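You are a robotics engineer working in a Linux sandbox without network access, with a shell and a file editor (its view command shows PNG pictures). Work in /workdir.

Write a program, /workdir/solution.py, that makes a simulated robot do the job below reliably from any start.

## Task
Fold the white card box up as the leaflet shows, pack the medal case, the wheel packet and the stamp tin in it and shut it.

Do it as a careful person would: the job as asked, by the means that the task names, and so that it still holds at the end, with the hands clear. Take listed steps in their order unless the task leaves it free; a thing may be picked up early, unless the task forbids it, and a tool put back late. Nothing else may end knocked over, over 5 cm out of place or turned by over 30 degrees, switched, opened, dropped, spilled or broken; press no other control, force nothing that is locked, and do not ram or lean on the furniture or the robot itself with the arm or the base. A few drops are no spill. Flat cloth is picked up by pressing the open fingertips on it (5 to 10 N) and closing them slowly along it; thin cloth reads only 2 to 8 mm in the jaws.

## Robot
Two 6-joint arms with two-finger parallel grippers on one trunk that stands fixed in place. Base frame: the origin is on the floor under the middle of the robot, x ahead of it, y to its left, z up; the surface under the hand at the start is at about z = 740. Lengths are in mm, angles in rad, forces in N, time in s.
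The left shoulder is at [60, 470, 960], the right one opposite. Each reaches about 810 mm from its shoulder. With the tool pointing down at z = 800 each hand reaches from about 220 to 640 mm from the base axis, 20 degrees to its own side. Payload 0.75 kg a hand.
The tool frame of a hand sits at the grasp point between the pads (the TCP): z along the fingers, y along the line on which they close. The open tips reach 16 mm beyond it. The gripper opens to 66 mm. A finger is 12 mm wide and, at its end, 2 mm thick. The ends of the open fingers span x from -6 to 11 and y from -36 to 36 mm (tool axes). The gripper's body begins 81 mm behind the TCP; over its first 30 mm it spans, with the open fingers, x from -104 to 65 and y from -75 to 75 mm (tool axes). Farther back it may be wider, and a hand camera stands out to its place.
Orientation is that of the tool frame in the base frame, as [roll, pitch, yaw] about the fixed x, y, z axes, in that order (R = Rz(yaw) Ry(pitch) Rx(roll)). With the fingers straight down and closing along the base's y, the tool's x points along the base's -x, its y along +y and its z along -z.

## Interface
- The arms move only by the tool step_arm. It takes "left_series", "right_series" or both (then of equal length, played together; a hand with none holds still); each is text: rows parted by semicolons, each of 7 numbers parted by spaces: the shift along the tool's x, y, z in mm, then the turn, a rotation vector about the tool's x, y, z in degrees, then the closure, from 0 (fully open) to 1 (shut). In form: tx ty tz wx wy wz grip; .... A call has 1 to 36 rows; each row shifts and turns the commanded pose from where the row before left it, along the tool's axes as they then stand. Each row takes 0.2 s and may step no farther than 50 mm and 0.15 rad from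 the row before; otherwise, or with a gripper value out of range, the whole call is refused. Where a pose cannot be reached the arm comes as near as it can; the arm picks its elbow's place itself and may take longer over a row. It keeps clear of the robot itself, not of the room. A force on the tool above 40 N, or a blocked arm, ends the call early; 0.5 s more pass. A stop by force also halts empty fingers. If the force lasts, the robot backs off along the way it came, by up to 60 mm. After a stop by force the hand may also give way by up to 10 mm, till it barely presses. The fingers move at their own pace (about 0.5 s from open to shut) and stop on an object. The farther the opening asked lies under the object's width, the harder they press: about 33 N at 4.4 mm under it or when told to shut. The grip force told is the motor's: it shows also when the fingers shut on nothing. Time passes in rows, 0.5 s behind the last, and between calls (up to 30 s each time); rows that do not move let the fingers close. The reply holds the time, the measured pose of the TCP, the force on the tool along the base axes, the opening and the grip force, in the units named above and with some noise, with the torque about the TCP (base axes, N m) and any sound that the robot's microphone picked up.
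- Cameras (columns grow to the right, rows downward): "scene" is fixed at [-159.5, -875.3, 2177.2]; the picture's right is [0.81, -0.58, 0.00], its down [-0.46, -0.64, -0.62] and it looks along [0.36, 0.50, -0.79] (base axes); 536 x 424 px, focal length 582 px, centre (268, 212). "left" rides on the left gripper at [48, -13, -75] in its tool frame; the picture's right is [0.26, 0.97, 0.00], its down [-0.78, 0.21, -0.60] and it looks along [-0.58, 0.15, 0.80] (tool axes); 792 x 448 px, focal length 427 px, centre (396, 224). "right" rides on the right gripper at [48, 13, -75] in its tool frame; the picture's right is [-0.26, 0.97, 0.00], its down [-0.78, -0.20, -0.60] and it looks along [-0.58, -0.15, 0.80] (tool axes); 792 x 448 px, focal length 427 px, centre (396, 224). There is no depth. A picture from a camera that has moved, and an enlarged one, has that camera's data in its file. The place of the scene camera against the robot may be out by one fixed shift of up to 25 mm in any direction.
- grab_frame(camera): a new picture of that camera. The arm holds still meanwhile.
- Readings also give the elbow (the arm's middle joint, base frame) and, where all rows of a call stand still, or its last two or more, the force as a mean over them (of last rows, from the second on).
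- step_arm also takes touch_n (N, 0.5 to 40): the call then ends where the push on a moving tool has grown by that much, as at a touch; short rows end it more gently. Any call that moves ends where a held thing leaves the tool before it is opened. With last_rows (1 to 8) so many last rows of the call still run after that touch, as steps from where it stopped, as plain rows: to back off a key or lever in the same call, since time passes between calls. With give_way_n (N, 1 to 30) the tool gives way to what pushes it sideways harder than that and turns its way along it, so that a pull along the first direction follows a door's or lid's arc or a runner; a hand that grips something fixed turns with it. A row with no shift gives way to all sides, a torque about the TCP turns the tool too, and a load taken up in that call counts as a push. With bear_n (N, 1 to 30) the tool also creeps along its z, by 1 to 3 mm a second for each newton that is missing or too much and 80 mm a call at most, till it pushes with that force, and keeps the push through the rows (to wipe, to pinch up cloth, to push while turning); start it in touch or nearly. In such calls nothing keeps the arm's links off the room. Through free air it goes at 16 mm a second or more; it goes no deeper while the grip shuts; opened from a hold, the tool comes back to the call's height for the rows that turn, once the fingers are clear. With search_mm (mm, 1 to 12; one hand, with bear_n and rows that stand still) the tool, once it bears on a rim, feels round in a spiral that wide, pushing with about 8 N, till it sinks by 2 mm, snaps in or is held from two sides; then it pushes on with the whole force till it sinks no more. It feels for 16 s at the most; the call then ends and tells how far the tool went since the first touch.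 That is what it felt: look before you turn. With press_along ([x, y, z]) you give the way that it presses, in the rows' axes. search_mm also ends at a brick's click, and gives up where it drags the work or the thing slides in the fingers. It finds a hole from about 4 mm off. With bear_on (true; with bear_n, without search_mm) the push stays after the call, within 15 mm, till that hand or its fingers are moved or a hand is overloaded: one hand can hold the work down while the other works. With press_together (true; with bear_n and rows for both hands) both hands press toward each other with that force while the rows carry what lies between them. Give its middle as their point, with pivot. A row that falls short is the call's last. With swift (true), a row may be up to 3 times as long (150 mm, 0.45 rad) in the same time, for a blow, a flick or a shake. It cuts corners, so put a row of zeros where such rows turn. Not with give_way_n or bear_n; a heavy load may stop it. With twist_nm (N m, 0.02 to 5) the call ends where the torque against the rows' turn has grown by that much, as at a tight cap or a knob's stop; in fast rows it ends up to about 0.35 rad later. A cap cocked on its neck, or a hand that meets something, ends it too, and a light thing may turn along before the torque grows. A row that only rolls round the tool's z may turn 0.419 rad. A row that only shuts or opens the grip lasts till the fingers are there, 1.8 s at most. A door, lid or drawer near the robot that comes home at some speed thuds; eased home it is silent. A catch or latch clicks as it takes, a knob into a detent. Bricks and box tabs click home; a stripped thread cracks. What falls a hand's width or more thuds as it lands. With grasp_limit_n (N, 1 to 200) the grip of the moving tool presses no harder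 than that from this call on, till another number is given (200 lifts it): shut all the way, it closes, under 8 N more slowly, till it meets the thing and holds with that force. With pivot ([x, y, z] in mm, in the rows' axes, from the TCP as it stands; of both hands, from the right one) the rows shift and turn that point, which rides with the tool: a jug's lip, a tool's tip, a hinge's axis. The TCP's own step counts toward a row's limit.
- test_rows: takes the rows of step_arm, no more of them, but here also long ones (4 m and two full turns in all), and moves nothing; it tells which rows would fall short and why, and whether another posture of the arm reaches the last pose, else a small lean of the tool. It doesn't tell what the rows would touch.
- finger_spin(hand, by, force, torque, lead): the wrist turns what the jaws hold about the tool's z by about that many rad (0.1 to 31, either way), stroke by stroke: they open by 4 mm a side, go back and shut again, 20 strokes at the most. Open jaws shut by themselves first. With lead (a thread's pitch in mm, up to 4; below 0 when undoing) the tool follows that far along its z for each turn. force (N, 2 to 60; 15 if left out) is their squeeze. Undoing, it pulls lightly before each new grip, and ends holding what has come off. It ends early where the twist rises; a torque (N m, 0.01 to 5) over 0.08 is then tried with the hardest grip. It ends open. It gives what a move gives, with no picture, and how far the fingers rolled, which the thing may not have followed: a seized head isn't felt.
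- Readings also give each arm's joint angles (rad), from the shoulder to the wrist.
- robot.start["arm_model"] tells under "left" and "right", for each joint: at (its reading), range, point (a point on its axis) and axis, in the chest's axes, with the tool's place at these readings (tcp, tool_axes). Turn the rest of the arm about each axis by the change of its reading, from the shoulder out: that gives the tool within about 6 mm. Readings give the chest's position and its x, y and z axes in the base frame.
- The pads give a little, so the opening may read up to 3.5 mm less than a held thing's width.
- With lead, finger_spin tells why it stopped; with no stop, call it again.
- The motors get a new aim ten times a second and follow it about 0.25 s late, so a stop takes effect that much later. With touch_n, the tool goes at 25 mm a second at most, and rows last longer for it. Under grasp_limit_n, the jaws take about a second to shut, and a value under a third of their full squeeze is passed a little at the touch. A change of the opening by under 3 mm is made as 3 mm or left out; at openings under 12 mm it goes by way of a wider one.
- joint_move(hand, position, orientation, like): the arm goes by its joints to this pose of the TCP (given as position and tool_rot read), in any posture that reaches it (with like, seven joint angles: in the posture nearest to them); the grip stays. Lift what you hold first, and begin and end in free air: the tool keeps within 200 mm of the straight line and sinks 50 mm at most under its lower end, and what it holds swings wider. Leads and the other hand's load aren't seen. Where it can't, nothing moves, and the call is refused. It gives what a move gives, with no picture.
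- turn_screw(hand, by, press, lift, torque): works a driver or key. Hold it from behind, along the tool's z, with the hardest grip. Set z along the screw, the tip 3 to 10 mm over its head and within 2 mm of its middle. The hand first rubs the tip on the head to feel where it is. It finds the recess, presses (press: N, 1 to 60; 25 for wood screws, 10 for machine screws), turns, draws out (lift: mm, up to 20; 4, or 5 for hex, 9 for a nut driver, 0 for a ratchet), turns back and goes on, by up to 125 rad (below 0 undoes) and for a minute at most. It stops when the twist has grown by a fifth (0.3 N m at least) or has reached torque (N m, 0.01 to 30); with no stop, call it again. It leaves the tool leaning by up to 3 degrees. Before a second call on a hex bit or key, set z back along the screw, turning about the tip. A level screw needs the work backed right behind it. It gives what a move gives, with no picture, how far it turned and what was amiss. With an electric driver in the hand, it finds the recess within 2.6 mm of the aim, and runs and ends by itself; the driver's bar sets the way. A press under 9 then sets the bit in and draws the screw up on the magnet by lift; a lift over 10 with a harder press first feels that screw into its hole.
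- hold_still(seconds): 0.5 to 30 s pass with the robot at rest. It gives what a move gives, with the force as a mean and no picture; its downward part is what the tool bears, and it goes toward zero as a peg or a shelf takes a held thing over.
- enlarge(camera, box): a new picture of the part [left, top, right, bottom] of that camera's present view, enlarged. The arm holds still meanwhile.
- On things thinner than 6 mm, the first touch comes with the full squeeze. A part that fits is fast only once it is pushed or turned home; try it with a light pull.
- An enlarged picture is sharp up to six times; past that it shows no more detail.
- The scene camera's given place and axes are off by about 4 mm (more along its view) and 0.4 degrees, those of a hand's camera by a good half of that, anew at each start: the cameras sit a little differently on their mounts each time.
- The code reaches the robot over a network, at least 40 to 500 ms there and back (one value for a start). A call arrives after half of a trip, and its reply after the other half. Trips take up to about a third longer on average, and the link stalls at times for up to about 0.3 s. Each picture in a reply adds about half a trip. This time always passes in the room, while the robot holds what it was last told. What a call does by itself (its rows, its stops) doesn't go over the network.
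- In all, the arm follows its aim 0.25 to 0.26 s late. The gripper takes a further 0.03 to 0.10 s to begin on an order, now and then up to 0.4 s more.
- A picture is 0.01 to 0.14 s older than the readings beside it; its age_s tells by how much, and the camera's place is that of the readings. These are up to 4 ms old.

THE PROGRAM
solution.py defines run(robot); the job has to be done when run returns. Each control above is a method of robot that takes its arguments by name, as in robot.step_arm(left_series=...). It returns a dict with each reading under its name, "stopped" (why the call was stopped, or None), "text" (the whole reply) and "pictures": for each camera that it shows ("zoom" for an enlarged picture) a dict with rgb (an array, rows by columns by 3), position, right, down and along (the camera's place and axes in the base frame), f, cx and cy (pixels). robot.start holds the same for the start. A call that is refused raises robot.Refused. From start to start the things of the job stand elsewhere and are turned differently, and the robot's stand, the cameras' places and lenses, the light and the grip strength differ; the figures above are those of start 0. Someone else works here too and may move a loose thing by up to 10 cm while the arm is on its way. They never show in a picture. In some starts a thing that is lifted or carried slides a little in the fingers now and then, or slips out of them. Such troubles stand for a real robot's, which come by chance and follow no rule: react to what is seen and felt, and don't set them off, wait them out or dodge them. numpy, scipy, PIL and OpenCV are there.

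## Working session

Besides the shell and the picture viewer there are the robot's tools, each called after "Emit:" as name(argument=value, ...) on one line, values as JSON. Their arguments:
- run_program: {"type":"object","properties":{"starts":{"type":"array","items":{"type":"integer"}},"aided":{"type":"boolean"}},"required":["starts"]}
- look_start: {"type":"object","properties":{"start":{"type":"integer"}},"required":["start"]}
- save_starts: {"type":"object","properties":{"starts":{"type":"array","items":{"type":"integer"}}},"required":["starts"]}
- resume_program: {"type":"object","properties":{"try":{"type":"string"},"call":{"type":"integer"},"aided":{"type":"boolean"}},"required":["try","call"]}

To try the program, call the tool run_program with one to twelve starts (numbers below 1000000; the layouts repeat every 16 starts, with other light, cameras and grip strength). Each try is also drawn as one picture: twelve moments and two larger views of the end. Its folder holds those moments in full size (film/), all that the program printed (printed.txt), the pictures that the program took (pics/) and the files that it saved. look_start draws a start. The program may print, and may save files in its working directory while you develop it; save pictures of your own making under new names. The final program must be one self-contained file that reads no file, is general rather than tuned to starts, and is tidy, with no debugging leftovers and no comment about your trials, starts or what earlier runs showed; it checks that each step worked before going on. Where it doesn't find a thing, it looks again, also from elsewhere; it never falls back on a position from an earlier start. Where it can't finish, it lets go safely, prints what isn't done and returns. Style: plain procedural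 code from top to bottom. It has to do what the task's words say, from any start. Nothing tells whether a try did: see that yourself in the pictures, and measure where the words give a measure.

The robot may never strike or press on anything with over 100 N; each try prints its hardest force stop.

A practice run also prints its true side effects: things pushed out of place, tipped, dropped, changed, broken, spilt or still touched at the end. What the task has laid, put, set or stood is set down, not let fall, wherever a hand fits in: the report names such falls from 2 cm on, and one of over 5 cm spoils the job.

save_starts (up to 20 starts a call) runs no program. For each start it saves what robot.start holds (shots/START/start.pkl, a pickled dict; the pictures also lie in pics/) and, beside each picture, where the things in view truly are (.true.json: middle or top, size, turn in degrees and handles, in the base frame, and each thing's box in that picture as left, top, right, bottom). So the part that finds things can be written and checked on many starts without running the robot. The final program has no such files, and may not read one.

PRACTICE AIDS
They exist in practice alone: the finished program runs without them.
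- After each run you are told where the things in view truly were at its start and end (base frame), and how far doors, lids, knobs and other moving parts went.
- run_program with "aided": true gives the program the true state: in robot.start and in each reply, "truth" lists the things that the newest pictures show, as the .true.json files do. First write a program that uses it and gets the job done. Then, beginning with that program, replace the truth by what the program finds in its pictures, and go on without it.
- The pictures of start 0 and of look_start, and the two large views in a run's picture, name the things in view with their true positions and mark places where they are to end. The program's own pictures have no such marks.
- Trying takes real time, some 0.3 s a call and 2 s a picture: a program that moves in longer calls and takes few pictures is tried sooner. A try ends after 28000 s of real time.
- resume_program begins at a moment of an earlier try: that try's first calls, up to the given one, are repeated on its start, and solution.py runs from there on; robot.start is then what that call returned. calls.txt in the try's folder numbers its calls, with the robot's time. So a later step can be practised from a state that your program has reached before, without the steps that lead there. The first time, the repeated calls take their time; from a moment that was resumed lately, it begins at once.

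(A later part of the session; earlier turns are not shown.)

```bash
cd /workdir && sed -n '/^def plan_good/,/^def better_place/p' src/h_skills.py
```

```text
def plan_good(name, goal):
    """The hand, its grip and the good's yaw at the goal, for taking a good to the place goal."""
    place, size, shapes = state['goods'].pop(name), GOODS[name], [card_shape({})]
    options = [(0.1 * abs(tilt) + 0.7 * abs(bank), ((turn, tilt, bank), goal + [0, 0, 0, flip - turn]))
               for turn in np.arange(symmetry(name)) * 2 * np.pi / symmetry(name)
               for tilt in range(-40, 41, 10) for bank in (0, 12, -12) for flip in (0, np.pi)]

    def steps(option):
        return [(grasp_pose(where, option[0], opening, height), shapes) for where, opening, height in
                ((place, 66, 0), (place, 66, 80), *((option[1], size[1] + 6, height) for height in (120, 60, 0)))]

    plan = cheapest(plan_pair(hand, options, steps, ()) for hand in HANDS)
    state['goods'][name] = place
    return plan


def draw_out(name):
    """If a good lies too near the robot's trunk to be grasped, draw it out with the finger tips on its top."""
    if state['goods'][name][0] > 245:
        return
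    place = state['goods'].pop(name)
    options = [(0.1 * tilt, axes(lean(tilt, -X), level(turn))) for tilt in (20, 30, 40, 50) for turn in (90, 270)]

    def pose(T, part, height, push=0.0):
        tip = place[:3] + vec(part * (280 - place[0]), 0, GOODS[name][2] + height) - lowest_corner(T)
        return tip - TIP * T[:, 2], T, 20.0, push * (0.4 * part * X - UP)

    _, hand, T, _ = cheapest(plan_pair(each, options, lambda T: [(pose(T, part, height), [card_shape({})])
                                                                 for part, height in ((0, 0), (1, 60))], ())
                             for each in HANDS)
    state['goods'][name] = place
    if T is None:
        raise Trouble('the %s is out of reach' % name)
    park(other_hand(hand))
    travel(hand, pose(T, 1, 60))
    move(hand, pose(T, 0, 12))
    trim(hand)
    move(hand, pose(T, 0, 0), pose(T, 0, 0, 5), pose(T, 1, 0, 5), pose(T, 1, 60), step=5)
    state['goods'][name] = vec(280, *place[1:])
    seek_good(name)


def pick(name, goal):
    """Grasp a good in a way that allows setting it down at goal; gives the hand, its grip and the two places."""
    for _ in range(6):
        draw_out(name)
        place = state['goods'][name]
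        _, hand, option, _ = plan_good(name, goal)
        if option is None:
            raise Trouble('the %s is out of reach' % name)
        grip, end = option
        park(other_hand(hand))
        travel(hand, grasp_pose(place, grip, 66, 100))
        move(hand, grasp_pose(place, grip, 66, 36))
        trim(hand)
        seek_good(name, [take_view(hand)])
        seen = state['goods'][name]
        turn = wrap((seen[3] - place[3]) * symmetry(name)) / symmetry(name)
        if np.linalg.norm((seen - place)[:2]) < 25 and abs(turn) < 0.25:
            place = vec(*seen[:3], place[3] + turn)
            move(hand, grasp_pose(place, grip, 66, 24), grasp_pose(place, grip, 66), step=4)
            move(hand, grasp_pose(place, grip, 0), grasp_limit_n=12)
            wait(1)
            if abs(jaws(hand) + 1 - GOODS[name][1]) > 4:
                raise Trouble('the fingers do not hold the %s' % name)
            return hand, grip, place, end
    raise Trouble('the %s does not stay in its place' % name)


def carry_good(hand, name, grip, start, end):
    """Carry the grasped good from start to above end, no higher than what lies between asks for."""
    (p0, R0, *_), (p1, R1, *_) = grasp_pose(start, grip, 0), grasp_pose(end, grip, 0)
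    turns = np.linspace(inverse(hand, p0, R0, strict=False), inverse(hand, p1, R1, strict=False), 25)
    poses = [(p, forward(hand, q)[1], 0.0, NO_PUSH) for p, q in zip(np.linspace(p0, p1, 25), turns)]
    shapes, size = [card_shape({})], GOODS[name]
    lattice = np.array([[x, y, 0.25] for x in np.linspace(-0.5, 0.5, 7) for y in np.linspace(-0.5, 0.5, 4)])
    held = (start[:3] + lattice * size @ rot_z(start[3]).T - p0) @ R0

    def lack(pose):
        q = inverse(hand, *pose[:2])
        load = np.c_[pose[0] + held @ pose[1].T, np.full(len(held), 9.0)]
        return 999 if q is None else tightness(np.vstack([load, balls(hand, q, size[1])]), shapes)

    heights = [min(range(16, 260, 10), key=lambda height: lack(raised(pose, height)) + 0.01 * height) for pose in poses]
    way = [raised(pose, max(heights[max(0, k - 1):k + 2])) for k, pose in enumerate(poses)]
    move(hand, way[0], step=6)
    move(hand, *way[1:], step=14)


def move_good(name, goal):
    """Pick a good up and set it down at the place goal."""
    hand, grip, start, end = pick(name, goal)
    del state['goods'][name]
    try:
        carry_good(hand, name, grip, start, end)
        trim(hand)
        pose = grasp_pose(end, grip, 0)
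        expected = end + np.append(pose_now(hand)[0] - pose[0], 0)
        seen, quality = find_good(take_view(hand), name, expected[2])
        if quality > 0.7 and np.linalg.norm((seen - expected)[:2]) < 35:
            end = end - np.append((seen - expected)[:2], [0, 0])
        move(hand, (vec(*grasp_pose(end, grip, 0)[0][:2], pose_aimed(hand)[0][2]), *pose[1:]))
        move(hand, grasp_pose(end, grip, 0, 10), step=6)
        trim(hand)
        move(hand, grasp_pose(end, grip, 0), step=3)
        move(hand, grasp_pose(end, grip, GOODS[name][1] + 6), loose=True)
        move(hand, grasp_pose(end, grip, GOODS[name][1] + 6, 75), loose=True, grasp_limit_n=200)
    finally:
        state['goods'][name] = vec(*tips(pose_now(hand))[:2], goal[2], end[3])
    seek_good(name, [take_view(hand)])


# ---------------------------------------------------------------- moving the box

RIM = np.array([[side * x, y, CARD] for side in (1, -1) for x, y in ((85, -190), (135, -140), (135, 135), (122, 260),
                                                                     (65, 325))])


def places_between(start, goal, count):
    return start + np.outer(np.linspace(0, 1, count), np.append((goal - start)[:2], wrap(goal[2] - start[2])))


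def rim(box):
    R, origin = box_frame(box)
    return origin + RIM @ R.T


def near_trunk(box):
    """Whether a panel that rises at this place could meet the robot's trunk."""
    return rim(box)[:, 0].min() < PLATFORM[3][0] + 15


def room_for(box):
    """Whether the box would lie on the table, and off the trunk and the leaflet, at this place."""
    R, origin = box_frame(box)
    return not near_trunk(box) and cdist(origin + np.outer((-110, 0, 190), R @ Y), state['table']).min(1).max() < 45 \
        and all(gaps(rim(box), Q[None], t[None], *span).min() > 25 for Q, t, *span in state['leaflet'])


def work_places(turning=True):
    """Places for the box, turned anew or as it is, the handiest first."""
    way = state['way']
    turns = np.radians(np.arange(-24, 25, 12)) if turning else [wrap(state['box'][2] - np.arccos(way))]
    places = sorted(((x, y, turn) for x in range(335, 490 if turning else 540, 25) for y in range(-155, 95, 35)
                     for turn in turns), key=lambda each: np.linalg.norm((each - vec(410, -50, 0)) * [1, 0.5, 150]))
    places = [vec(x, way * y, wrap(turn + np.arccos(way))) for x, y, turn in places]
    return [place for place in places if room_for(place)] or [state['box']]


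def way_gaps(points, goal):
    """How far points lie from the card's way to the place goal, and from where a hand works before its front there."""
    before = goal - 110 * box_frame(goal)[0] @ Y
    return np.min([card_gaps(points, box) for box in (*places_between(state['box'], goal, 6), before)], axis=0)


def clear_way(goal):
    """Put aside the goods that lie where the box is to go."""
    def put_aside(name, attempt):
        if attempt:
            seek_good(name)
        draw_out(name)
        place, spots = state['goods'][name], state['table']
        others = [each[:3] for other, each in state['goods'].items() if other != name]
        spots = spots[np.abs(cdist(spots, [shoulder(hand) for hand in HANDS]).min(1) - 440) < 130]
        room = np.min([way_gaps(spots, goal).clip(0, 80), cdist(spots, others).min(1) - 35]
                      + [gaps(spots, Q[None], t[None], *span)[:, 0] - 20 for Q, t, *span in state['leaflet']], axis=0)
        for k in np.argsort(0.04 * np.linalg.norm(spots - place[:3], axis=1) - room):
            if room[k] > 50 and plan_good(name, np.append(spots[k], 0))[0] < EASY:
                return move_good(name, np.append(spots[k], 0))

    for name in GOODS:
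        insist('put the %s aside' % name, lambda k: put_aside(name, k),
               lambda: way_gaps(good_corners(name, state['goods'][name]), goal).min() > 12, 2, False, None)


def can_carry():
    """Whether the flap stands high enough to be pinched."""
    Q, t = panel_frames(state['folds'])['flap']
    return (Q @ vec(0, 305, 0) + t)[2] > (16 if state['folds']['flap'] > 35 else 28)


def carried(pose, box):
    """A pose as it would be if the box took the hand along to the place box."""
    (R0, origin0), (R1, origin1) = box_frame(state['box']), box_frame(box)
    return origin1 + R1 @ R0.T @ (pose[0] - origin0), R1 @ R0.T @ pose[1], pose[2], pose[3]


def plan_carry(goal):
    """The grip on the flap by which the box can be drawn to the place goal, or None."""
    options = [(0.1 * abs(turn), ('flap', (0, 305), turn - 90, roll)) for turn in range(-45, 46, 15) for roll in (1, -1)]
    return choose(state['lid hand'], options,
                  lambda grip: [(carried(backed(pinch_pose(grip, {}), distance, 40), box), [])
                                for box in places_between(state['box'], goal, 3) for distance in (0, 75)])[1]


def carry_box(goal):
    """Pinch the flap and draw the box over the table to the place goal."""
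    hand, grip = state['lid hand'], plan_carry(goal)
    if grip is None:
        raise Trouble('the flap is out of reach')
    pinch(hand, grip, 40)
    move(hand, *[carried(pinch_pose(grip, {}), box) for box in places_between(state['box'], goal, 7)])
    state['box'] = goal
    release(hand, 40)


def slide_box(goal):
    """Press on the flat blank and slide it over the table to the place goal; it keeps its yaw."""
    end = vec(*goal[:2], state['box'][2])
    options = [(0.02 * abs(y - 40) + 0.04 * tilt, ((0, y), axes(lean(tilt, level(heading)), level(heading + 90)), 56.0))
               for y in (-40, 40, 180) for tilt in (10, 25) for heading in range(0, 360, 30)]

    def steps(hold):
        return [(carried(hold_pose(hold, height), box), []) for box in (state['box'], end) for height in (CARD, 110)]

    _, hand, hold, _ = cheapest(plan_pair(each, options, steps, ()) for each in HANDS)
    if hold is None:
        raise Trouble('the blank is out of reach')
    park(other_hand(hand))
    press(hand, hold, 8)
    way = np.append((end - state['box'])[:2], 0)
    drawing = (*state['hold'][:3], 4 * way / max(10, np.linalg.norm(way)) - 8 * UP)
    state['hold'] = carried(state['hold'], end)
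    move(hand, drawing, carried(drawing, end), state['hold'], step=5)
    state['box'] = end
    unpress()


def shift_box(goal):
    """Bring the box to the place goal."""
    clear_way(goal)
    if can_carry():
        carry_box(goal)
    else:
        slide_box(goal)
    look()


def better_place(plan, bound):
```

```bash
cd /workdir && python3 - <<'E'
def sub(f,a,b,n=1):
    s=open(f).read(); assert s.count(a)==n,(f,a,s.count(a)); open(f,'w').write(s.replace(a,b))
J='src/i_job.py'; H='src/h_skills.py'
ov='''def overhang(name):
    """How far a good juts out of the space that the lid's wings and flap leave in the box."""
    R, origin = box_frame(state['box'])
    corners = (good_corners(name, state['goods'][name]) - origin) @ R
    return np.max(np.abs(corners[:, :2] - [0, 4]) - [77.5, 71])


'''
sub(J,ov,'')
sub(H,'def clear_way(goal):',ov+'''def in_box(name):
    return state['locked'] and overhang(name) < 12


def clear_way(goal):''')
sub(H,"lambda: way_gaps(good_corners(name, state['goods'][name]), goal).min() > 12, 2, False, None)","lambda: in_box(name) or way_gaps(good_corners(name, state['goods'][name]), goal).min() > 12, 2, False, None)")
sub(H,'''    state['box'] = goal
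    release(hand, 40)''','''    for name in filter(in_box, GOODS):
        place = state['goods'][name]
        p, R, *_ = carried((place[:3], rot_z(place[3]), 0.0, NO_PUSH), goal)
        state['goods'][name] = np.append(p, rot_vector(R)[2])
    state['box'] = goal
    release(hand, 40)''')
sub(J,"        if overhang(name) > 12:","        if not in_box(name):")
sub(J,'def crease_back(attempt):','def crease_back(attempt, spots=((0, 52), (0, 40))):')
sub(J,"course, 40, [(0, 52), (0, 40)]))","course, 40, spots))")
sub(J,'''def behind_lid(height):
    """The open hand well behind the back wall, from where it can reach in under the lid."""
    p, *rest = closing_pose(state['folds']['back'], state['folds']['lid'], off=10)
''','''def under_lid():
    """The open hand just off the lid's outer face, with its lower tip clear of the table."""
    return closing_pose(max(state['folds']['back'], 37), 15, off=10)


def behind_lid(height):
    """The open hand well behind the back wall, from where it can reach in under the lid."""
    p, *rest = under_lid()
''')
sub(J,'''    pusher = (behind_lid(50), closing_pose(state['folds']['back'], state['folds']['lid']), closing_pose(90, 28),
              closing_pose(90, 92), backed(closing_pose(90, 60), 60))
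    stop = (front_tip(-135, 110, 40), front_tip(-83, 42, 45), front_tip(-70, 56, 30))
''','''    pusher = (behind_lid(50), under_lid(), closing_pose(90, 28), closing_pose(90, 92), backed(closing_pose(90, 60), 60))
    stop = (front_tip(-135, 110, 40), front_tip(-83, 42, 45), front_tip(-70, 56, 34))
''')
sub(J,"    back, lid = state['folds']['back'], min(state['folds']['lid'], 18)\n","")
sub(J,"closing_pose(back, lid, off=10))","under_lid())")
sub(J,"closing_pose(max(back, 50), lid), closing_pose(70, lid + 4, 1, 1)","closing_pose(52, 15), closing_pose(70, 18, 1, 1)")
sub(J,'''    """Shut the lid, or first fold its flap again where the front wall has flattened it."""
    if attempt % 3 and state['folds']['flap'] < 45:
        return fold_flap(0, [floor_spot(x, y) for x, y in FREE_FLOOR])
    if plan_shutting()[0] > EASY + 8:
        arrange(plan_shutting)
''','''    """Shut the lid, or first crease its flap or the back wall again where that has been flattened."""
    spots = [floor_spot(x, y) for x, y in FREE_FLOOR]
    if attempt % 4 and state['folds']['flap'] < 45:
        return fold_flap(0, spots)
    if state['folds']['back'] < 26:
        return crease_back(1, spots)
    if plan_shutting()[0] > EASY + 8:
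        arrange(plan_shutting)
''')
sub(J,"shut_lid, is_shut, 7)","shut_lid, is_shut, 8)")
E
cd tool; ./mk.py from=90:99:25 x=x_99.py spoil=1
```

```text
resume 090_start99 ['627', '1986.2', 's', 'hold_still'] 1986.2
```

Emit:
resume_program(try="089_start99", call=674, aided=true)

```text
start 99: the program ran to its end; ended at 2563 s after 119 calls; force stops 0; side effects: none; picture: runs/100_start99/film.png
truly, at the start (base frame, mm): white card box middle [440.0, -101.0, 741.0], turned -5.0 degrees; medal case middle [295.0, -312.0, 750.0], turned 61.0 degrees; white card box inside top [440.0, -99.0, 743.0], turned -5.0 degrees; wheel packet middle [620.0, 256.0, 750.0], turned -31.0 degrees; stamp tin middle [438.0, -396.0, 749.0], turned 29.0 degrees; white card box inner wall middle [427.0, -260.0, 741.0], turned to 0.0 degrees (shut 90.0, open 0.0); white card box left back ear middle [338.0, 13.0, 741.0], turned to 0.0 degrees (shut 90.0, open 0.0); white card box wall top middle [429.0, -234.0, 741.0], turned to -0.0 degrees (shut 90.0, open 0.0); white card box left lid wing middle [357.0, 116.0, 741.0], turned to 0.0 degrees (shut 90.0, open 0.0); white card box front wall middle [431.0, -206.0, 741.0], turned to -0.0 degrees (shut 90.0, open 0.0); white card box right front ear middle [541.0, -217.0, 741.0], turned to -0.0 degrees (shut 90.0, open 0.0); white card box left side middle [329.0, -92.0, 741.0], turned to 0.0 degrees (shut 90.0, open 0.0); white card box left front ear middle [321.0, -199.0, 741.0], turned to -0.0 degrees (shut 90.0, open 0.0); white card box back wall middle [448.0, 5.0, 741.0], turned to -0.0 degrees (shut 90.0, open 0.0); white card box lid middle [457.0, 105.0, 741.0], turned to 0.0 degrees (shut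 90.0, open 0.0); white card box lid flap middle [464.0, 200.0, 741.0], turned to 0.0 degrees (shut 90.0, open 0.0)
truly, at the end (base frame, mm): white card box back wall middle [426.0, 100.0, 766.0], turned to 87.5 degrees (shut 90.0, open 0.0)
truly, parts that move: white card box inner wall turns from 90 (shut) to 0 (open) degrees: 0 at the start, 0 to 98.5 on the way, 98.4 at the end; white card box left back ear turns from 90 (shut) to 0 (open) degrees: 0 at the start, 0 to 98.6 on the way, 89.7 at the end; white card box wall top turns from 90 (shut) to 0 (open) degrees: -0 at the start, -0 to 80.7 on the way, 80.7 at the end; white card box left lid wing turns from 90 (shut) to 0 (open) degrees: 0 at the start, 0 to 93.7 on the way, 92.8 at the end; white card box front wall turns from 90 (shut) to 0 (open) degrees: -0 at the start, -0 to 89.5 on the way, 89.5 at the end; white card box right front ear turns from 90 (shut) to 0 (open) degrees: -0 at the start, -0 to 89.9 on the way, 89.6 at the end; white card box left side turns from 90 (shut) to 0 (open) degrees: 0 at the start, 0 to 89.7 on the way, 89.7 at the end; white card box left front ear turns from 90 (shut) to 0 (open) degrees: -0 at the start, -0 to 89.7 on the way, 89.6 at the end
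```

```bash
cd /workdir/runs && sed -n '25,$p' $(ls -d [01]*_start99 | tail -1)/log.txt | grep -v '|$'
```

```text
    2229 r[14 -167 247] e[2 0 -1] 65.5 | b=53
  > b=54 l=52 fl=42 be-=88
    2253 l[-48 7 253] e[-2 2 -4] 39.9 | dy=-0
    2257 l[2 49 201] e[0 1 -2] 2.1 | fl=41
    2261 l[-55 105 201] e[1 1 0] 2.1 | fl=55 l=46 b=46 dx=-36 dy=15 dyaw=13
    2262 l[2 49 201] e[0 1 0] 39.9 | fl=52 dx=0 dy=-42 dyaw=-0
  > b=46 w-=100 fl=46 be-=100 x=405 y=25 yaw=-12 TRUE fl:52 l:46 w-:94 be-:89 box [3. 11. 0.]
    2293 l[-48 39 258] e[-1 0 0] 39.9 | dy=-11
    2298 l[2 78 202] e[0 1 -1] 2.1 | fl=50 l=48
    2301 l[56 43 202] e[-1 1 -2] 2.1 | fl=38 l=54 b=51 dx=40 dyaw=-12
    2302 l[2 78 202] e[0 0 -2] 39.9 | dx=-2 dy=24 dyaw=-0
  > w-=97 fl=50 x=435 y=-10 yaw=-24 TRUE fl:39 be-:89 b:51 box [-8. -17. 1.]
 [c32 from inf, 243 plans 98s]
    2320 r[58 54 116] e[-3 -2 -5] 55.6 | dx=0 dy=19
    2323 r[58 54 20] e[-2 5 10] 55.0 | b=48 l=52 fl=52 dx=17 dy=29 dyaw=-6
    2325 r[58 54 9] e[0 9 20] 54.4 F34 | dy=33
Trying to shut the lid: the fingers do not hold the flap.
    2342 r[57 63 29] e[-3 2 1] 65.1 | dx=20
  > w-=92 fl=53 be-=86 x=467 y=10 yaw=-30
    2372 l[-103 148 265] e[1 2 0] 65.7 | dx=-0 dy=1 dyaw=0
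  > 
  (wheel packet off [16. -10. -0.])
    2440 l[-75 46 199] e[0 2 -1] 2.1 | fl=47 b=52 dx=-60 dyaw=18
    2441 l[2 69 199] e[-2 0 -2] 39.9 | dx=1 dy=21 dyaw=0
  > w+=90 w-=96 x=412 y=22 yaw=-11 TRUE fl:47 b:52 box [-3. -18. 1.]
 [c1 from inf, 38 plans 119s]
    2465 r[3 -132 90] e[-1 -5 -8] 0.0 | dy=19
    2480 l[3 118 69] e[-1 -3 0] 65.9 | l=55 b=61 dx=-0
    2483 l[4 75 67] e[-3 -2 -3] 65.9 r[3 -85 42] e[-4 3 -1] 0.0 | b=86 dy=4
    2485 l[3 61 54] e[-1 2 -3] 65.9 | b=90 l=62
    2490 l[3 59 51] e[-1 2 -3] 65.9 | l=69
    2495 l[3 59 51] e[-2 -2 1] 65.9 r[4 -68 75] e[0 -1 -3] 0.0 | fl=101 b=87 l=66 dy=-3
    2497 l[3 57 40] e[-2 -2 -2] 65.9 r[4 -73 56] e[-1 -1 -3] 0.0 | l=85
    2501 l[3 57 38] e[-3 0 -5] 65.9 r[4 -102 66] e[-2 0 -2] 0.0 | fl=89 l=90 dx=-2
    2502 l[4 57 31] e[-3 -1 -2] 65.9 | be+=91 l=94 be-=91 fl=86
  > b=87 l=95 fl=68 be+=84 y=19 TRUE fl:85 be-:90 be+:90
    2559 l[-162 407 254] e[0 -2 2] 65.9 | dx=-0 dy=1
end t=2563 real 650
```

```bash
cd /workdir/tool && cat ev.py ov.py vis.py | cut -c1-220; ls ../runs/100_start99/*.pkl; sed -n 1,/^def\ fit_box/p ../src/d_shape.py
```

```text
"""ev.py STRIDE [glob]: fit_box on saved looks -> /tmp/ev.pkl, prints failures"""
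import os; os.environ['OMP_NUM_THREADS']=os.environ['OPENBLAS_NUM_THREADS']='1'
from vis import *
import glob,sys,time,lib,functools
cv2.setNumThreads(1)
AB={n:''.join(w[0] for w in n.rstrip('+-').split())+n[len(n.rstrip('+-')):] for n in NAMES+['tilt']}; AB.update(flap='fl',tilt='T')
@functools.cache
def sight(d):
    f=d+'/survey.pkl'
    if not os.path.exists(f): f=sorted(glob.glob('/workdir/runs/*_'+d.split('_')[-1]+'/survey.pkl'))[-1]
    vs=[unslim(v) for v in pickle.load(open(f,'rb'))['views']]
    return {h:past_fingers([v for v in vs if v['name']==h]) for h in HANDS}
def load(f):
    d=pickle.load(open(f,'rb')); state.update({k:d[k] for k in('errors','goods','leaflet','holder','aim','opening','way')},box=d['prior'][0],folds=dict(d['prior'][1]),sight=sight(os.path.dirname(f)),locked=d.get('locked'
    return d,[unslim(v) for v in d['views']]
def summed(f): return {**{k:v for k,v in f.items() if k not in('top','inner')},**({'top':f['top']+f['inner']} if 'top' in f and 'inner' in f else {})}
def one(f):
    d,vs=load(f); t=time.time(); fit_box(vs); return f,d['box'],summed(d['folds']),state['box'],summed(state['folds']),summed(d['prior'][1]),time.time()-t
def line(r,tol=5):
    f,b,T,B,F,P,t=r; s=['%s %.0f>%.0f(%.0f)'%(AB[n],P[n],F[n],T[n]) for n in T if abs(T[n]-F[n])>tol]
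    if b is not None:
        e=B-b; e[2]=57*wrap(e[2])
        if np.abs(e[:2]).max()>3.5 or abs(e[2])>1.3: s.append('box%s'%np.round(e).astype(int))
    return ' '.join(s)
if __name__=='__main__':
    import multiprocessing as mp
    fs=sorted(f for g in (sys.argv[2:] or ['08*/look_*']) for f in glob.glob('/workdir/runs/'+g)); fs=[f for f in fs if '/075' not in f][::int(sys.argv[1])]
    R=mp.Pool(2).map(one,fs,4); pickle.dump(R,open('/tmp/ev.pkl','wb'))
    bad=[(r[0][14:-4].replace('start','').replace('look_',''),line(r)) for r in R if line(r)]
    for b in bad[:int(os.environ.get('N',30))]: print(*b)
    print(len(bad),'of',len(R),'time %.1f'%np.mean([r[-1] for r in R]))
    print(*['%s %.1f±%.1f'%(AB[n],np.median(e),np.percentile(np.abs(e-np.median(e)),90)) for n in FOLDS for e in [np.array([r[4][n]-r[2][n] for r in R if n in r[2] and (r[2][n]>5 or n=='back')] or [0])]],sep='; ')
"""ov.py 076_8/0574 ...: overlays (fit red, truth green); MODE=card|edges"""
from ev import *
rows=[]
for a in sys.argv[1:]:
    r,t=a.split('/'); f='/workdir/runs/%s/look_%s.pkl'%(r.replace('_','_start'),t); d,vs=load(f); fit_box(vs); row=[]
    T={**state['folds'],**d['folds']}; B=d['box'] if d['box'] is not None else state['box']; clues=[read_clues(v) for v in vs]
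    def sh(b,f): f=summed(f); return vec(b[0],b[1],np.degrees(b[2]),*map(f.get,FOLDS),0,0)
    ref=climb(lambda s:shape_match(s,clues),sh(B,T),np.eye(19)[[0,1,2,-2,-1]]*[[1],[1],[.4],[1],[1]],(1,.5))
    print(a,'fit %.0f true %.0f'%(shape_match(climb(lambda s:shape_match(s,clues),sh(state['box'],state['folds']),np.eye(19)[-2:],(1,.5)),clues),shape_match(ref,clues)),(ref-sh(B,T))[[0,1,2,-2,-1]])
    for v,c in zip(vs,clues):
        m=os.environ.get('MODE'); im=v['raw'].copy()
        if m=='card': im=cv2.resize(np.dstack([c[2][1]*100+128]*3),im.shape[1::-1]).astype('u1')
        if m=='edges': im=np.dstack([c[1][k][...,0]*300+80 for k in(1,0,0)]).astype('u1')
        S=float(os.environ.get('S',1)); im=cv2.resize(im,None,fx=S,fy=S); P=[]
        for b,fo,col in ((unfold(ref)[0],T,(0,255,0)),(state['box'],state['folds'],(255,0,0))):
            R,o=box_frame(b)
            for n,(Q,t) in panel_frames(fo).items():
                uv=(project(c[0],(PANELS[n][3]@Q[:,:2].T+t)@R.T+o)+.5)*S-.5; P.append(uv)
                if not m: cv2.polylines(im,[np.round(uv*16).astype('i4')],True,col,1,cv2.LINE_AA,4)
        x=int(np.clip(np.median(np.vstack(P)[:,0])-190*S,0,im.shape[1]-380*S)); row.append(im[:,x:x+int(380*S)])
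    rows.append(np.hstack((row*2)[:2]))
out(np.hstack(rows) if len(rows)<3 else np.vstack([np.hstack(rows[:2]),np.hstack(rows[2:])]))
from lib import *
import pickle
np.set_printoptions(precision=2,suppress=True,linewidth=200)
def unslim(v):
    raw=cv2.imdecode(v['png'],1); rgb=cv2.GaussianBlur(raw.astype('f4'),(0,0),.8)
    bright=cv2.morphologyEx(rgb.max(2),cv2.MORPH_CLOSE,np.ones((9,9)))
    return {**v,'raw':raw,'rgb':rgb,'clear':cv2.erode((bright>0.42*np.percentile(bright,85)).astype('f4'),np.ones((3,3)))}
def out(im,name='s'): cv2.imwrite('/workdir/pics/%s.png'%name,np.clip(im,0,255).astype('u1')[...,::-1])
../runs/100_start99/look_2145.pkl
../runs/100_start99/look_2230.pkl
../runs/100_start99/look_2272.pkl
../runs/100_start99/look_2312.pkl
../runs/100_start99/look_2356.pkl
../runs/100_start99/look_2374.pkl
../runs/100_start99/look_2454.pkl
../runs/100_start99/look_2540.pkl
../runs/100_start99/state_25.pkl


# ---------------------------------------------------------------- seeing how the box is folded
# A shape is the box's x, y and yaw (degrees), the angles of FOLDS ('top' stands for top and inner together), and the
# shift along x and y by which the two hands' cameras disagree.

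FOLDS = {'tilt': (0, 30), 'back': (-6, 92), 'lid': (0, 100), 'front': (0, 92), 'top': (0, 182), 'side+': (0, 90),
         'side-': (0, 90), 'wing+': (0, 100), 'wing-': (0, 100), 'flap': (-10, 100),
         **{name: (-6, 102) for name in NAMES if 'ear' in name}}
LOCKED = {'front': 90, 'top': 180, 'side+': 89.5, 'side-': 89.5, 'front ear+': 90, 'front ear-': 90}


def past_fingers(views):
    """The part of a hand camera's picture that its own open fingers leave free."""
    free = cv2.morphologyEx((sum(view['clear'] for view in views) > 1).astype('f4'), cv2.MORPH_OPEN, np.ones((15, 15)))
    return cv2.erode(free, np.ones((9, 9)))


def free_sight(view):
    """The part of a hand camera's picture that neither the arms nor the goods take up."""
    camera, sight = view_camera(view), state['sight'][view['name']].copy()
    body = body_now(other_hand(view['name']))
    depths = (body[:, :3] - camera[0]) @ camera[1][:, 2]
    for (u, v), radius, depth in zip(project(camera, body[:, :3]), body[:, 3] + 4, depths):
        if depth > 80:
            cv2.circle(sight, (int(u), int(v)), int(camera[2] * radius / depth), 0, -1)
    goods = cv2.morphologyEx(sum(coloured(view, *each) for each in COLOURS.values()), cv2.MORPH_OPEN, np.ones((5, 5)))
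    return sight * (cv2.dilate(cv2.morphologyEx(goods, cv2.MORPH_CLOSE, np.ones((21, 21))), np.ones((7, 7))) == 0)


def directed(size, typical, double_angle):
    """Three images from which the strength of lines in any one direction can be worked out."""
    strength = size ** 2 / (size ** 2 + typical ** 2)
    return np.dstack([0.7 * strength - 0.25, strength * np.cos(double_angle), strength * np.sin(double_angle)])


def steps_and_ridges(view):
    """Where a picture has steps in shade, and where it has the thin brown lines that cut card shows."""
    shade = np.log(view['rgb'][..., ::2] + 15)
    du, dv = (cv2.Sobel(shade, -1, 1 - k, k) / 8 for k in (0, 1))
    slope = np.hypot(du, dv).max(2)
    step = np.maximum(0, slope - cv2.GaussianBlur(slope, (0, 0), 3))
    thin = cv2.morphologyEx(shade[..., 1], cv2.MORPH_BLACKHAT, cv2.getStructuringElement(cv2.MORPH_ELLIPSE, (9, 9)))
    uu, uv, vv = (-cv2.Sobel(cv2.GaussianBlur(thin, (0, 0), 1.3), -1, 2 - k, k) / 4 for k in (0, 1, 2))
    ridge = np.clip(uu + vv, 0, np.hypot(uu - vv, 2 * uv))
    return (directed(step, 0.02, np.arctan2((2 * du * dv).sum(2), (du * du - dv * dv).sum(2))),
            directed(ridge, 0.02, np.arctan2(2 * uv, uu - vv)))


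def read_clues(view):
    """A view's camera, its lines, and at half size what speaks for card that is lit directly, or only by the table."""
    rgb, sight = view['rgb'], free_sight(view)
    ratio, seen = (rgb[..., 2] + 5) / (rgb[..., 0] + 5), view['clear'] * sight > 0
    wooden = seen & (coloured(view, 32, 12, 0.35) > 0)
    wood, shine = np.median(np.append(ratio[wooden], 0.45)), np.median(np.append(rgb[wooden, 0], 150))
    white = (ratio - wood) / max(np.percentile(np.append(ratio[seen], 0.9), 94) - wood, 0.25)
    lit, dim = (np.interp(white, (*marks, 0.5, 0.75), (-1, 0, 0, 1)) for marks in ((0.15, 0.4), (0.05, 0.2)))
    dim = np.maximum(dim, np.interp(rgb[..., 0] / shine, (0.7, 0.9), (0, -1)))
    return (view_camera(view), [(each * sight[..., None]).astype('f4') for each in steps_and_ridges(view)],
            [(each * sight * (rgb.max(2) > 45))[::2, ::2].astype('f4') for each in (lit, dim)])


def unfold(shape):
    """The box's place and its folds for a shape."""
    folds = dict(zip(FOLDS, shape[3:]))
    folds['inner'] = 0.85 * max(0, folds['top'] - 70)
    folds['top'] -= folds['inner']
    return vec(*shape[:2], wrap(np.radians(shape[2]))), folds


def edge_match(camera, lines, Q, t, angles):
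    """The length (pixels) of the panels' edges in sight that a picture bears out, less some for those it does not."""
    eyes = np.einsum('pi,pij->pj', camera[0] - t, Q)
    toward = eyes[EDGE_PANEL] - EDGE_PLACE
    toward /= np.linalg.norm(toward, axis=1)[:, None]
    face, facing = np.sign(toward[:, 2]), EDGE_CUT * np.clip(2 * (toward * EDGE_NORMAL).sum(1) - 0.2, 0, 1)
    step = np.where(EDGE_CUT, 1 - 0.7 * facing, (face < 0) * np.clip(angles[EDGE_CREASE] / 60, 0, 1))
    weight = np.r_[step * np.minimum(1, 6 * np.abs(toward[:, 2])), 1.5 * facing]
    used = np.flatnonzero(weight > 0.05)
    k, ridge, weight = used % len(face), used >= len(face), weight[used]
    frames, local = Q[EDGE_PANEL[k]], EDGE_PLACE[k] + np.outer(face[k] * ~ridge, CARD / 2 * UP)
    points = np.einsum('nij,nj->ni', frames, local) + t[EDGE_PANEL[k]]
    ends = (points[None] - t[:, None]) @ Q
    p, n = np.nonzero(ends[..., 2] * np.sign(eyes[:, 2:]) < -1)
    crossing = ends[p, n] + (eyes[p] - ends[p, n]) * (ends[p, n, 2] / (ends[p, n, 2] - eyes[p, 2]))[:, None]
    weight[n[PANEL_MAP[tuple(np.clip(crossing[:, :2] + 330, 0, 659).astype(int).T)] == p]] = 0
    uv = project(camera, points)
    u, v = (project(camera, points + frames[..., 0] * EDGE_NORMAL[k, 1:2] - frames[..., 1] * EDGE_NORMAL[k, :1]) - uv).T
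    strength, a, b = np.where(ridge, *(sample(each, uv[None])[0].T for each in lines[::-1]))
    length = np.hypot(u, v) + 1e-9
    return 2 * weight @ ((strength + (a * (v * v - u * u) - 2 * b * u * v) / length ** 2) * np.minimum(length, 1.2))


def shape_match(shape, clues):
    """How well pictures bear a shape out, by its edges and by the area that it covers."""
    box, folds = unfold(shape)
    R, origin = box_frame(box)
    Q, t = (np.array(each) for each in zip(*panel_frames(folds).values()))
    Q, t, total = R @ Q, t @ R.T + origin, 0.0
    corners = [panel[3] @ Q[k, :, :2].T + t[k] for k, panel in enumerate(PANELS.values())]
    for side, ((place, *optics), lines, card) in zip((1, -1), clues):
        camera = (place + side * vec(*shape[-2:], 0), *optics)
        lit, dim = np.zeros((2, *card[0].shape), 'u1')
        for each, normal in zip(corners, Q[:, :, 2]):
            fill(lit if normal[2] * np.sign((camera[0] - each[0]) @ normal) > 0.4 else dim, project(camera, each) / 2)
        total += 0.15 * (card[0][lit > dim].sum() + card[1][dim > 0].sum())
        total += edge_match(camera, lines, Q, t, vec(0, *map(folds.get, NAMES[1:])))
    return total - 20 * max(0, TABLE - 2 - min(each[:, 2].min() for each in corners))


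def shape_limits(count):
    """The expected shape, and the least and the most that it may turn out to be from so many views."""
    folds = {**state['folds'], 'top': state['folds']['top'] + state['folds']['inner']}
    known = {**(LOCKED if state['locked'] else {}), **({} if folds['tilt'] else {'tilt': 0})}
    place, (moved, shifted) = vec(*state['box'][:2], np.degrees(state['box'][2])), ((0.5, 9), (np.inf, 3))[count - 1]
    low, high = np.array([(value - moved, value + moved) for value in place]
                         + [(known.get(name, a), known.get(name, b)) for name, (a, b) in FOLDS.items()]
                         + [(-shifted, shifted)] * 2).T
    return np.clip([*place, *(folds[name] * (folds[name] > 9 or name == 'lid') for name in FOLDS), 0, 0], low, high), low, high


def fit_box(views):
```

```bash
cd /workdir; ls; wc -l src/*; grep -n "flap" src/i_job.py | head -60
```

```text
__pycache__
dev
pics
runs
shots
solution.py
solution_089.py
src
src_082
src_088
src_089
start0
tool
tools_truth.py
  104 src/a_base.py
   98 src/b_model.py
  182 src/c_vision.py
  121 src/d_room.py
  166 src/d_shape.py
  147 src/e_plan.py
  228 src/f_motion.py
  157 src/g_look.py
  466 src/h_skills.py
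  485 src/i_job.py
 2154 total
58:    course = [{}, {'back': 0, 'lid': top, 'flap': state['folds']['flap'] + 5}]
59:    hand, grip, hold = arrange(lambda: plan_pinch(state['lid hand'], 'flap', [(0, (0, 305), -90)], course, 40,
253:def fold_flap(attempt, spots=BASE_SPOTS):
254:    """Pinch the flap and fold it so far that it will spring against the front wall from inside."""
257:    top = 108 + 8 * attempt if state['folds']['flap'] < 62 else 25
258:    course = [{}, {'back': 0, 'lid': 7, 'flap': top}]
260:    hand, grip, hold = arrange(lambda: plan_pinch(state['lid hand'], 'flap', choices, course, 40, spots))
265:    lead(hand, grip, [{'flap': 62, 'lid': 11}])
279:    """Draw the lid up by its flap, keeping it taut so that the back wall folds and the lid stays straight."""
281:    course = [{}, {'back': 25, 'lid': 10}, {'back': top, 'lid': 6, 'flap': state['folds']['flap'] - 14}]
283:    hand, grip, hold = arrange(lambda: plan_pinch(state['lid hand'], 'flap', choices, course, 40, spots))
288:    lead(hand, grip, [{'back': sprung(top - 15), 'lid': 15, 'flap': state['folds']['flap'] + 4}])
307:    insist('fold the flap', fold_flap, lambda: 48 < folds('flap') < 78, 2, False)
385:def tuck_flap(pusher, guide):
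386:    """One hand folds the flap in behind the front wall, while the other presses the lid home."""
393:    # The flap rubs on the guiding finger, which keeps its distance from the pushing hand as the box slides with that.
403:        state['folds'].update(back=90.0, lid=90.0, flap=90.0)
405:        state['folds'].update(back=50.0, lid=42.0, flap=55.0)
455:    """Shut the lid, or first crease its flap or the back wall again where that has been flattened."""
457:    if attempt % 4 and state['folds']['flap'] < 45:
458:        return fold_flap(0, spots)
464:    tuck_flap(state['lid hand'], state['front hand'])
```

```bash
cd /workdir; sed -n 245,485p src/i_job.py
```

```text
    pinch(hand, grip, 40)
    lead(hand, grip, course[1:])
    wait(15)
    lead(hand, grip, [{name: sprung(top)}, {'lid': max(lid, 27)}])
    release(hand)
    unpress()


def fold_flap(attempt, spots=BASE_SPOTS):
    """Pinch the flap and fold it so far that it will spring against the front wall from inside."""
    if not can_carry():
        return crease_lid(attempt)
    top = 108 + 8 * attempt if state['folds']['flap'] < 62 else 25
    course = [{}, {'back': 0, 'lid': 7, 'flap': top}]
    choices = [(0.2 * abs(turn), (0, 306), turn - 90) for turn in range(-30, 31, 15)]
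    hand, grip, hold = arrange(lambda: plan_pinch(state['lid hand'], 'flap', choices, course, 40, spots))
    press(other_hand(hand), hold)
    pinch(hand, grip, 40)
    lead(hand, grip, course[1:])
    wait(25)
    lead(hand, grip, [{'flap': 62, 'lid': 11}])
    release(hand)
    unpress()


def press_wing(sign, attempt):
    """Press a wing down on the lid, which sinks to the table under it."""
    lid = state['folds']['lid']
    push_panel('wing' + sign, min(154 + 4 * attempt, 162), [(112 * SIGNS[sign], y) for y in (195, 182, 210)], BASE_SPOTS,
               4 + attempt, 25, lambda angle: {'back': 0, 'lid': np.interp(angle, (80, 112), (lid, 0))})
    state['folds']['lid'] = min(lid, 8)


def crease_back(attempt, spots=((0, 52), (0, 40))):
    """Draw the lid up by its flap, keeping it taut so that the back wall folds and the lid stays straight."""
    top = min(82 + 4 * attempt, 88)
    course = [{}, {'back': 25, 'lid': 10}, {'back': top, 'lid': 6, 'flap': state['folds']['flap'] - 14}]
    choices = [(0.2 * abs(turn), (0, 303), turn - 90) for turn in range(-30, 31, 15)]
    hand, grip, hold = arrange(lambda: plan_pinch(state['lid hand'], 'flap', choices, course, 40, spots))
    press(other_hand(hand), hold, 17)
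    pinch(hand, grip, 40)
    lead(hand, grip, course[1:], lambda folds: -9 * min(1, folds['back'] / 20) * lean(90 - folds['back'] - 10, -Y))
    wait(25)
    lead(hand, grip, [{'back': sprung(top - 15), 'lid': 15, 'flap': state['folds']['flap'] + 4}])
    release(hand)
    unpress()


def fold_box():
    folds = lambda name: state['folds'][name]
    goal = work_places()[0]
    clear_way(goal)
    insist('lift the lid off the table', crease_lid, lambda: folds('lid') > 24, 8)
    insist('draw the blank near', lambda k: shift_box(goal), lambda: np.abs(rim(goal) - rim(state['box'])).max() < 25,
           1, False, None)
    for sign in SIGNS:
        insist('raise the side walls', lambda k: raise_side(sign, k), lambda: folds('side' + sign) > 65)
    set_walls()
    insist('crease the front wall', crease_front, lambda: folds('front') > 22 and folds('top') + folds('inner') > 50, 2, False)
    insist('lock the front wall', lock_front, lambda: state['locked'], 5)
    for sign in SIGNS:
        insist('fold the wings up', lambda k: roll_wing(sign, k), lambda: folds('wing' + sign) > 48)
    insist('fold the flap', fold_flap, lambda: 48 < folds('flap') < 78, 2, False)
    for sign in SIGNS:
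        insist('fold the wings in', lambda k: press_wing(sign, k), lambda: folds('wing' + sign) > 87, 2, False)
    insist('raise the back wall', crease_back, lambda: folds('back') > 32, 3, False)


# ---------------------------------------------------------------- packing and shutting

SLOTS = {'medal case': (42, -23), 'wheel packet': (-22, 31), 'stamp tin': (-31, -26)}
FREE_FLOOR = [(50, 35), (45, 22), (58, 45)]


def floor_spot(x, y):
    """A spot of the packing plan, which is laid in the box so that each good is on the side that it comes from."""
    return state['way'] * x, state['way'] * state['wheel side'] * y + 2


def slot(name):
    R, origin = box_frame(state['box'])
    return np.append(origin + R @ vec(*floor_spot(*SLOTS[name]), CARD), state['box'][2])


def plan_packing():
    """The cost of the hardest of the moves that pack the box and shut it."""
    before, cost = dict(state['goods']), plan_shutting()[0]
    for name in GOODS:
        cost = max(cost, plan_good(name, slot(name))[0]) if cost < np.inf else cost
        state['goods'][name] = slot(name)
    state['goods'] = before
    return (cost,)


def closing_pose(back, lid, forth=0.0, down=0.0, off=0.0):
    """The upper tip of the open hand on the lid's outer face, the lower one no nearer than the back wall."""
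    Q, t = panel_frames({'back': back, 'lid': lid})['lid']
    point = t + Q @ vec(0, 129.7 + 52, -2.5 - off)
    tilt = min(62, np.degrees(np.arccos(np.clip((83.5 - point[1]) / 66, 0, 1))))
    T = axes(lean(tilt, -Y), state['way'] * Y)
    return at(point + 33 * state['way'] * T[:, 1] - 3.5 * T[:, 0], T, 66.0, -forth * Y - down * UP)


def front_tip(y, z, tilt, forth=0.0, down=0.0):
    T = front_axes(tilt)
    return at(vec(0, y - 2, z) - 3.5 * T[:, 0], T, 0.0, forth * Y - down * UP)


def under_lid():
    """The open hand just off the lid's outer face, with its lower tip clear of the table."""
    return closing_pose(max(state['folds']['back'], 37), 15, off=10)


def behind_lid(height):
    """The open hand well behind the back wall, from where it can reach in under the lid."""
    p, *rest = under_lid()
    return p + box_frame(state['box'])[0] @ vec(0, 105 - state['folds']['back'] / 3, height), *rest


def plan_shutting():
    pusher = (behind_lid(50), under_lid(), closing_pose(90, 28), closing_pose(90, 92), backed(closing_pose(90, 60), 60))
    stop = (front_tip(-135, 110, 40), front_tip(-83, 42, 45), front_tip(-70, 56, 34))
    return (max(judge(state[hand], [(pose, []) for pose in poses])[0]
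                for hand, poses in (('lid hand', pusher), ('front hand', stop))),)


def swing_lid(pusher, stop):
    """One hand swings the back wall up and then the lid over, while the other keeps the box in place."""
    travel(stop, front_tip(-130, 90, 45))
    move(stop, front_tip(-92, 42, 45))
    trim(stop)
    move(stop, front_tip(-83, 42, 45))
    travel(pusher, behind_lid(50))
    move(pusher, behind_lid(15), under_lid())
    trim(pusher)
    move(pusher, closing_pose(52, 15), closing_pose(70, 18, 1, 1), step=4)
    move_both({pusher: [closing_pose(90, 28, 3, 2)], stop: [front_tip(-83, 42, 45, 3, 1)]}, step=4)
    move(pusher, closing_pose(90, 45, 3, 3), closing_pose(90, 60, 2, 3), step=3)


def tuck_flap(pusher, guide):
    """One hand folds the flap in behind the front wall, while the other presses the lid home."""
    move_both({pusher: [closing_pose(90, 60, 0, 3)],
               guide: [front_tip(-88, 42, 45), front_tip(-110, 56, 36), front_tip(-110, 88, 34)]}, step=4)
    held = 69 + np.clip(miss(pusher)[2], -9, 3)
    move(pusher, closing_pose(90, held, 0, 3), step=3)
    move_both({pusher: [closing_pose(90, held, 2, 3)],
               guide: [front_tip(-88, 87, 34), front_tip(-78, 80, 34, 2), front_tip(-66, 75, 34, 4)]}, step=3)
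    # The flap rubs on the guiding finger, which keeps its distance from the pushing hand as the box slides with that.
    for y, down in ((-69, 6), (-71, 10), (-72, 14)):
        y += np.clip(miss(pusher)[1], -10, 10)
        move_both({pusher: [closing_pose(90, 81, 2, down)], guide: [front_tip(y, 56, 34, 4)]}, step=3)
        if miss(pusher)[2] < 2:
            break
    move_both({pusher: [closing_pose(90, 84, 0, down)], guide: [front_tip(y - 12, 56, 34), front_tip(-100, 66, 36)]}, step=2)
    move(pusher, closing_pose(90, 92, 0, 10), step=3)
    if miss(pusher)[2] < 7:
        wait(20)
        state['folds'].update(back=90.0, lid=90.0, flap=90.0)
    else:
        state['folds'].update(back=50.0, lid=42.0, flap=55.0)
    move_both({pusher: [closing_pose(90, 60), backed(closing_pose(90, 60), 60)],
               guide: [backed(front_tip(-100, 66, 36), 60)]}, step=4)


def insist(what, action, done, tries=4, needed=True, check=look):
    """Do an action, which is told how often it was tried before, until done says that it has worked."""
    for attempt in range(tries):
        if done():
            return
        try:
            action(attempt)
            if check:
                check()
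        except (Trouble, state['robot'].Refused) as trouble:
            print('Trying to %s: %s.' % (what, trouble))
            let_go()
            look()
    if needed and not done():
        raise Failure('could not %s' % what)


def pack_box():
    set_down = []

    def make_ready(attempt):
        for name in GOODS:
            draw_out(name)
        arrange(plan_packing)

    def pack(name, attempt):
        if attempt:
            seek_good(name)
        move_good(name, slot(name))
        set_down.append(name)

    insist('set the box within reach', make_ready, lambda: plan_packing()[0] < EASY + 6, 3, False, None)
    for name in GOODS:
        insist('pack the ' + name, lambda k: pack(name, k), lambda: name in set_down and overhang(name) < 0, 5, False)
        if not in_box(name):
            raise Failure('could not pack the ' + name)


def is_shut():
    """Whether the newest views show the lid down and the goods hidden; its print is as blue as the medal case."""
    return state['folds']['back'] + state['folds']['lid'] > 175 \
        and all(find_good(view, name)[1] < 0.6 for view in state['views'] for name in ('wheel packet', 'stamp tin'))


def shut_lid(attempt):
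    """Shut the lid, or first crease its flap or the back wall again where that has been flattened."""
    spots = [floor_spot(x, y) for x, y in FREE_FLOOR]
    if attempt % 4 and state['folds']['flap'] < 45:
        return fold_flap(0, spots)
    if state['folds']['back'] < 26:
        return crease_back(1, spots)
    if plan_shutting()[0] > EASY + 8:
        arrange(plan_shutting)
    swing_lid(state['lid hand'], state['front hand'])
    tuck_flap(state['lid hand'], state['front hand'])


def shut_box():
    insist('shut the lid', shut_lid, is_shut, 8)


def run(robot):
    parts = [(survey, 'finding the things'), (fold_box, 'folding the box'), (pack_box, 'packing the goods'),
             (shut_box, 'shutting the box')]
    begin(robot)
    try:
        while parts:
            parts[0][0]()
            parts.pop(0)
    except (Failure, Trouble, robot.Refused) as reason:
        print('Stopped: %s. Not done: %s.' % (reason, ', '.join(what for _, what in parts)))
        let_go()
    try:
        park(*HANDS)
    except (Trouble, robot.Refused) as reason:
        print('The hands are not parked: %s.' % reason)
```

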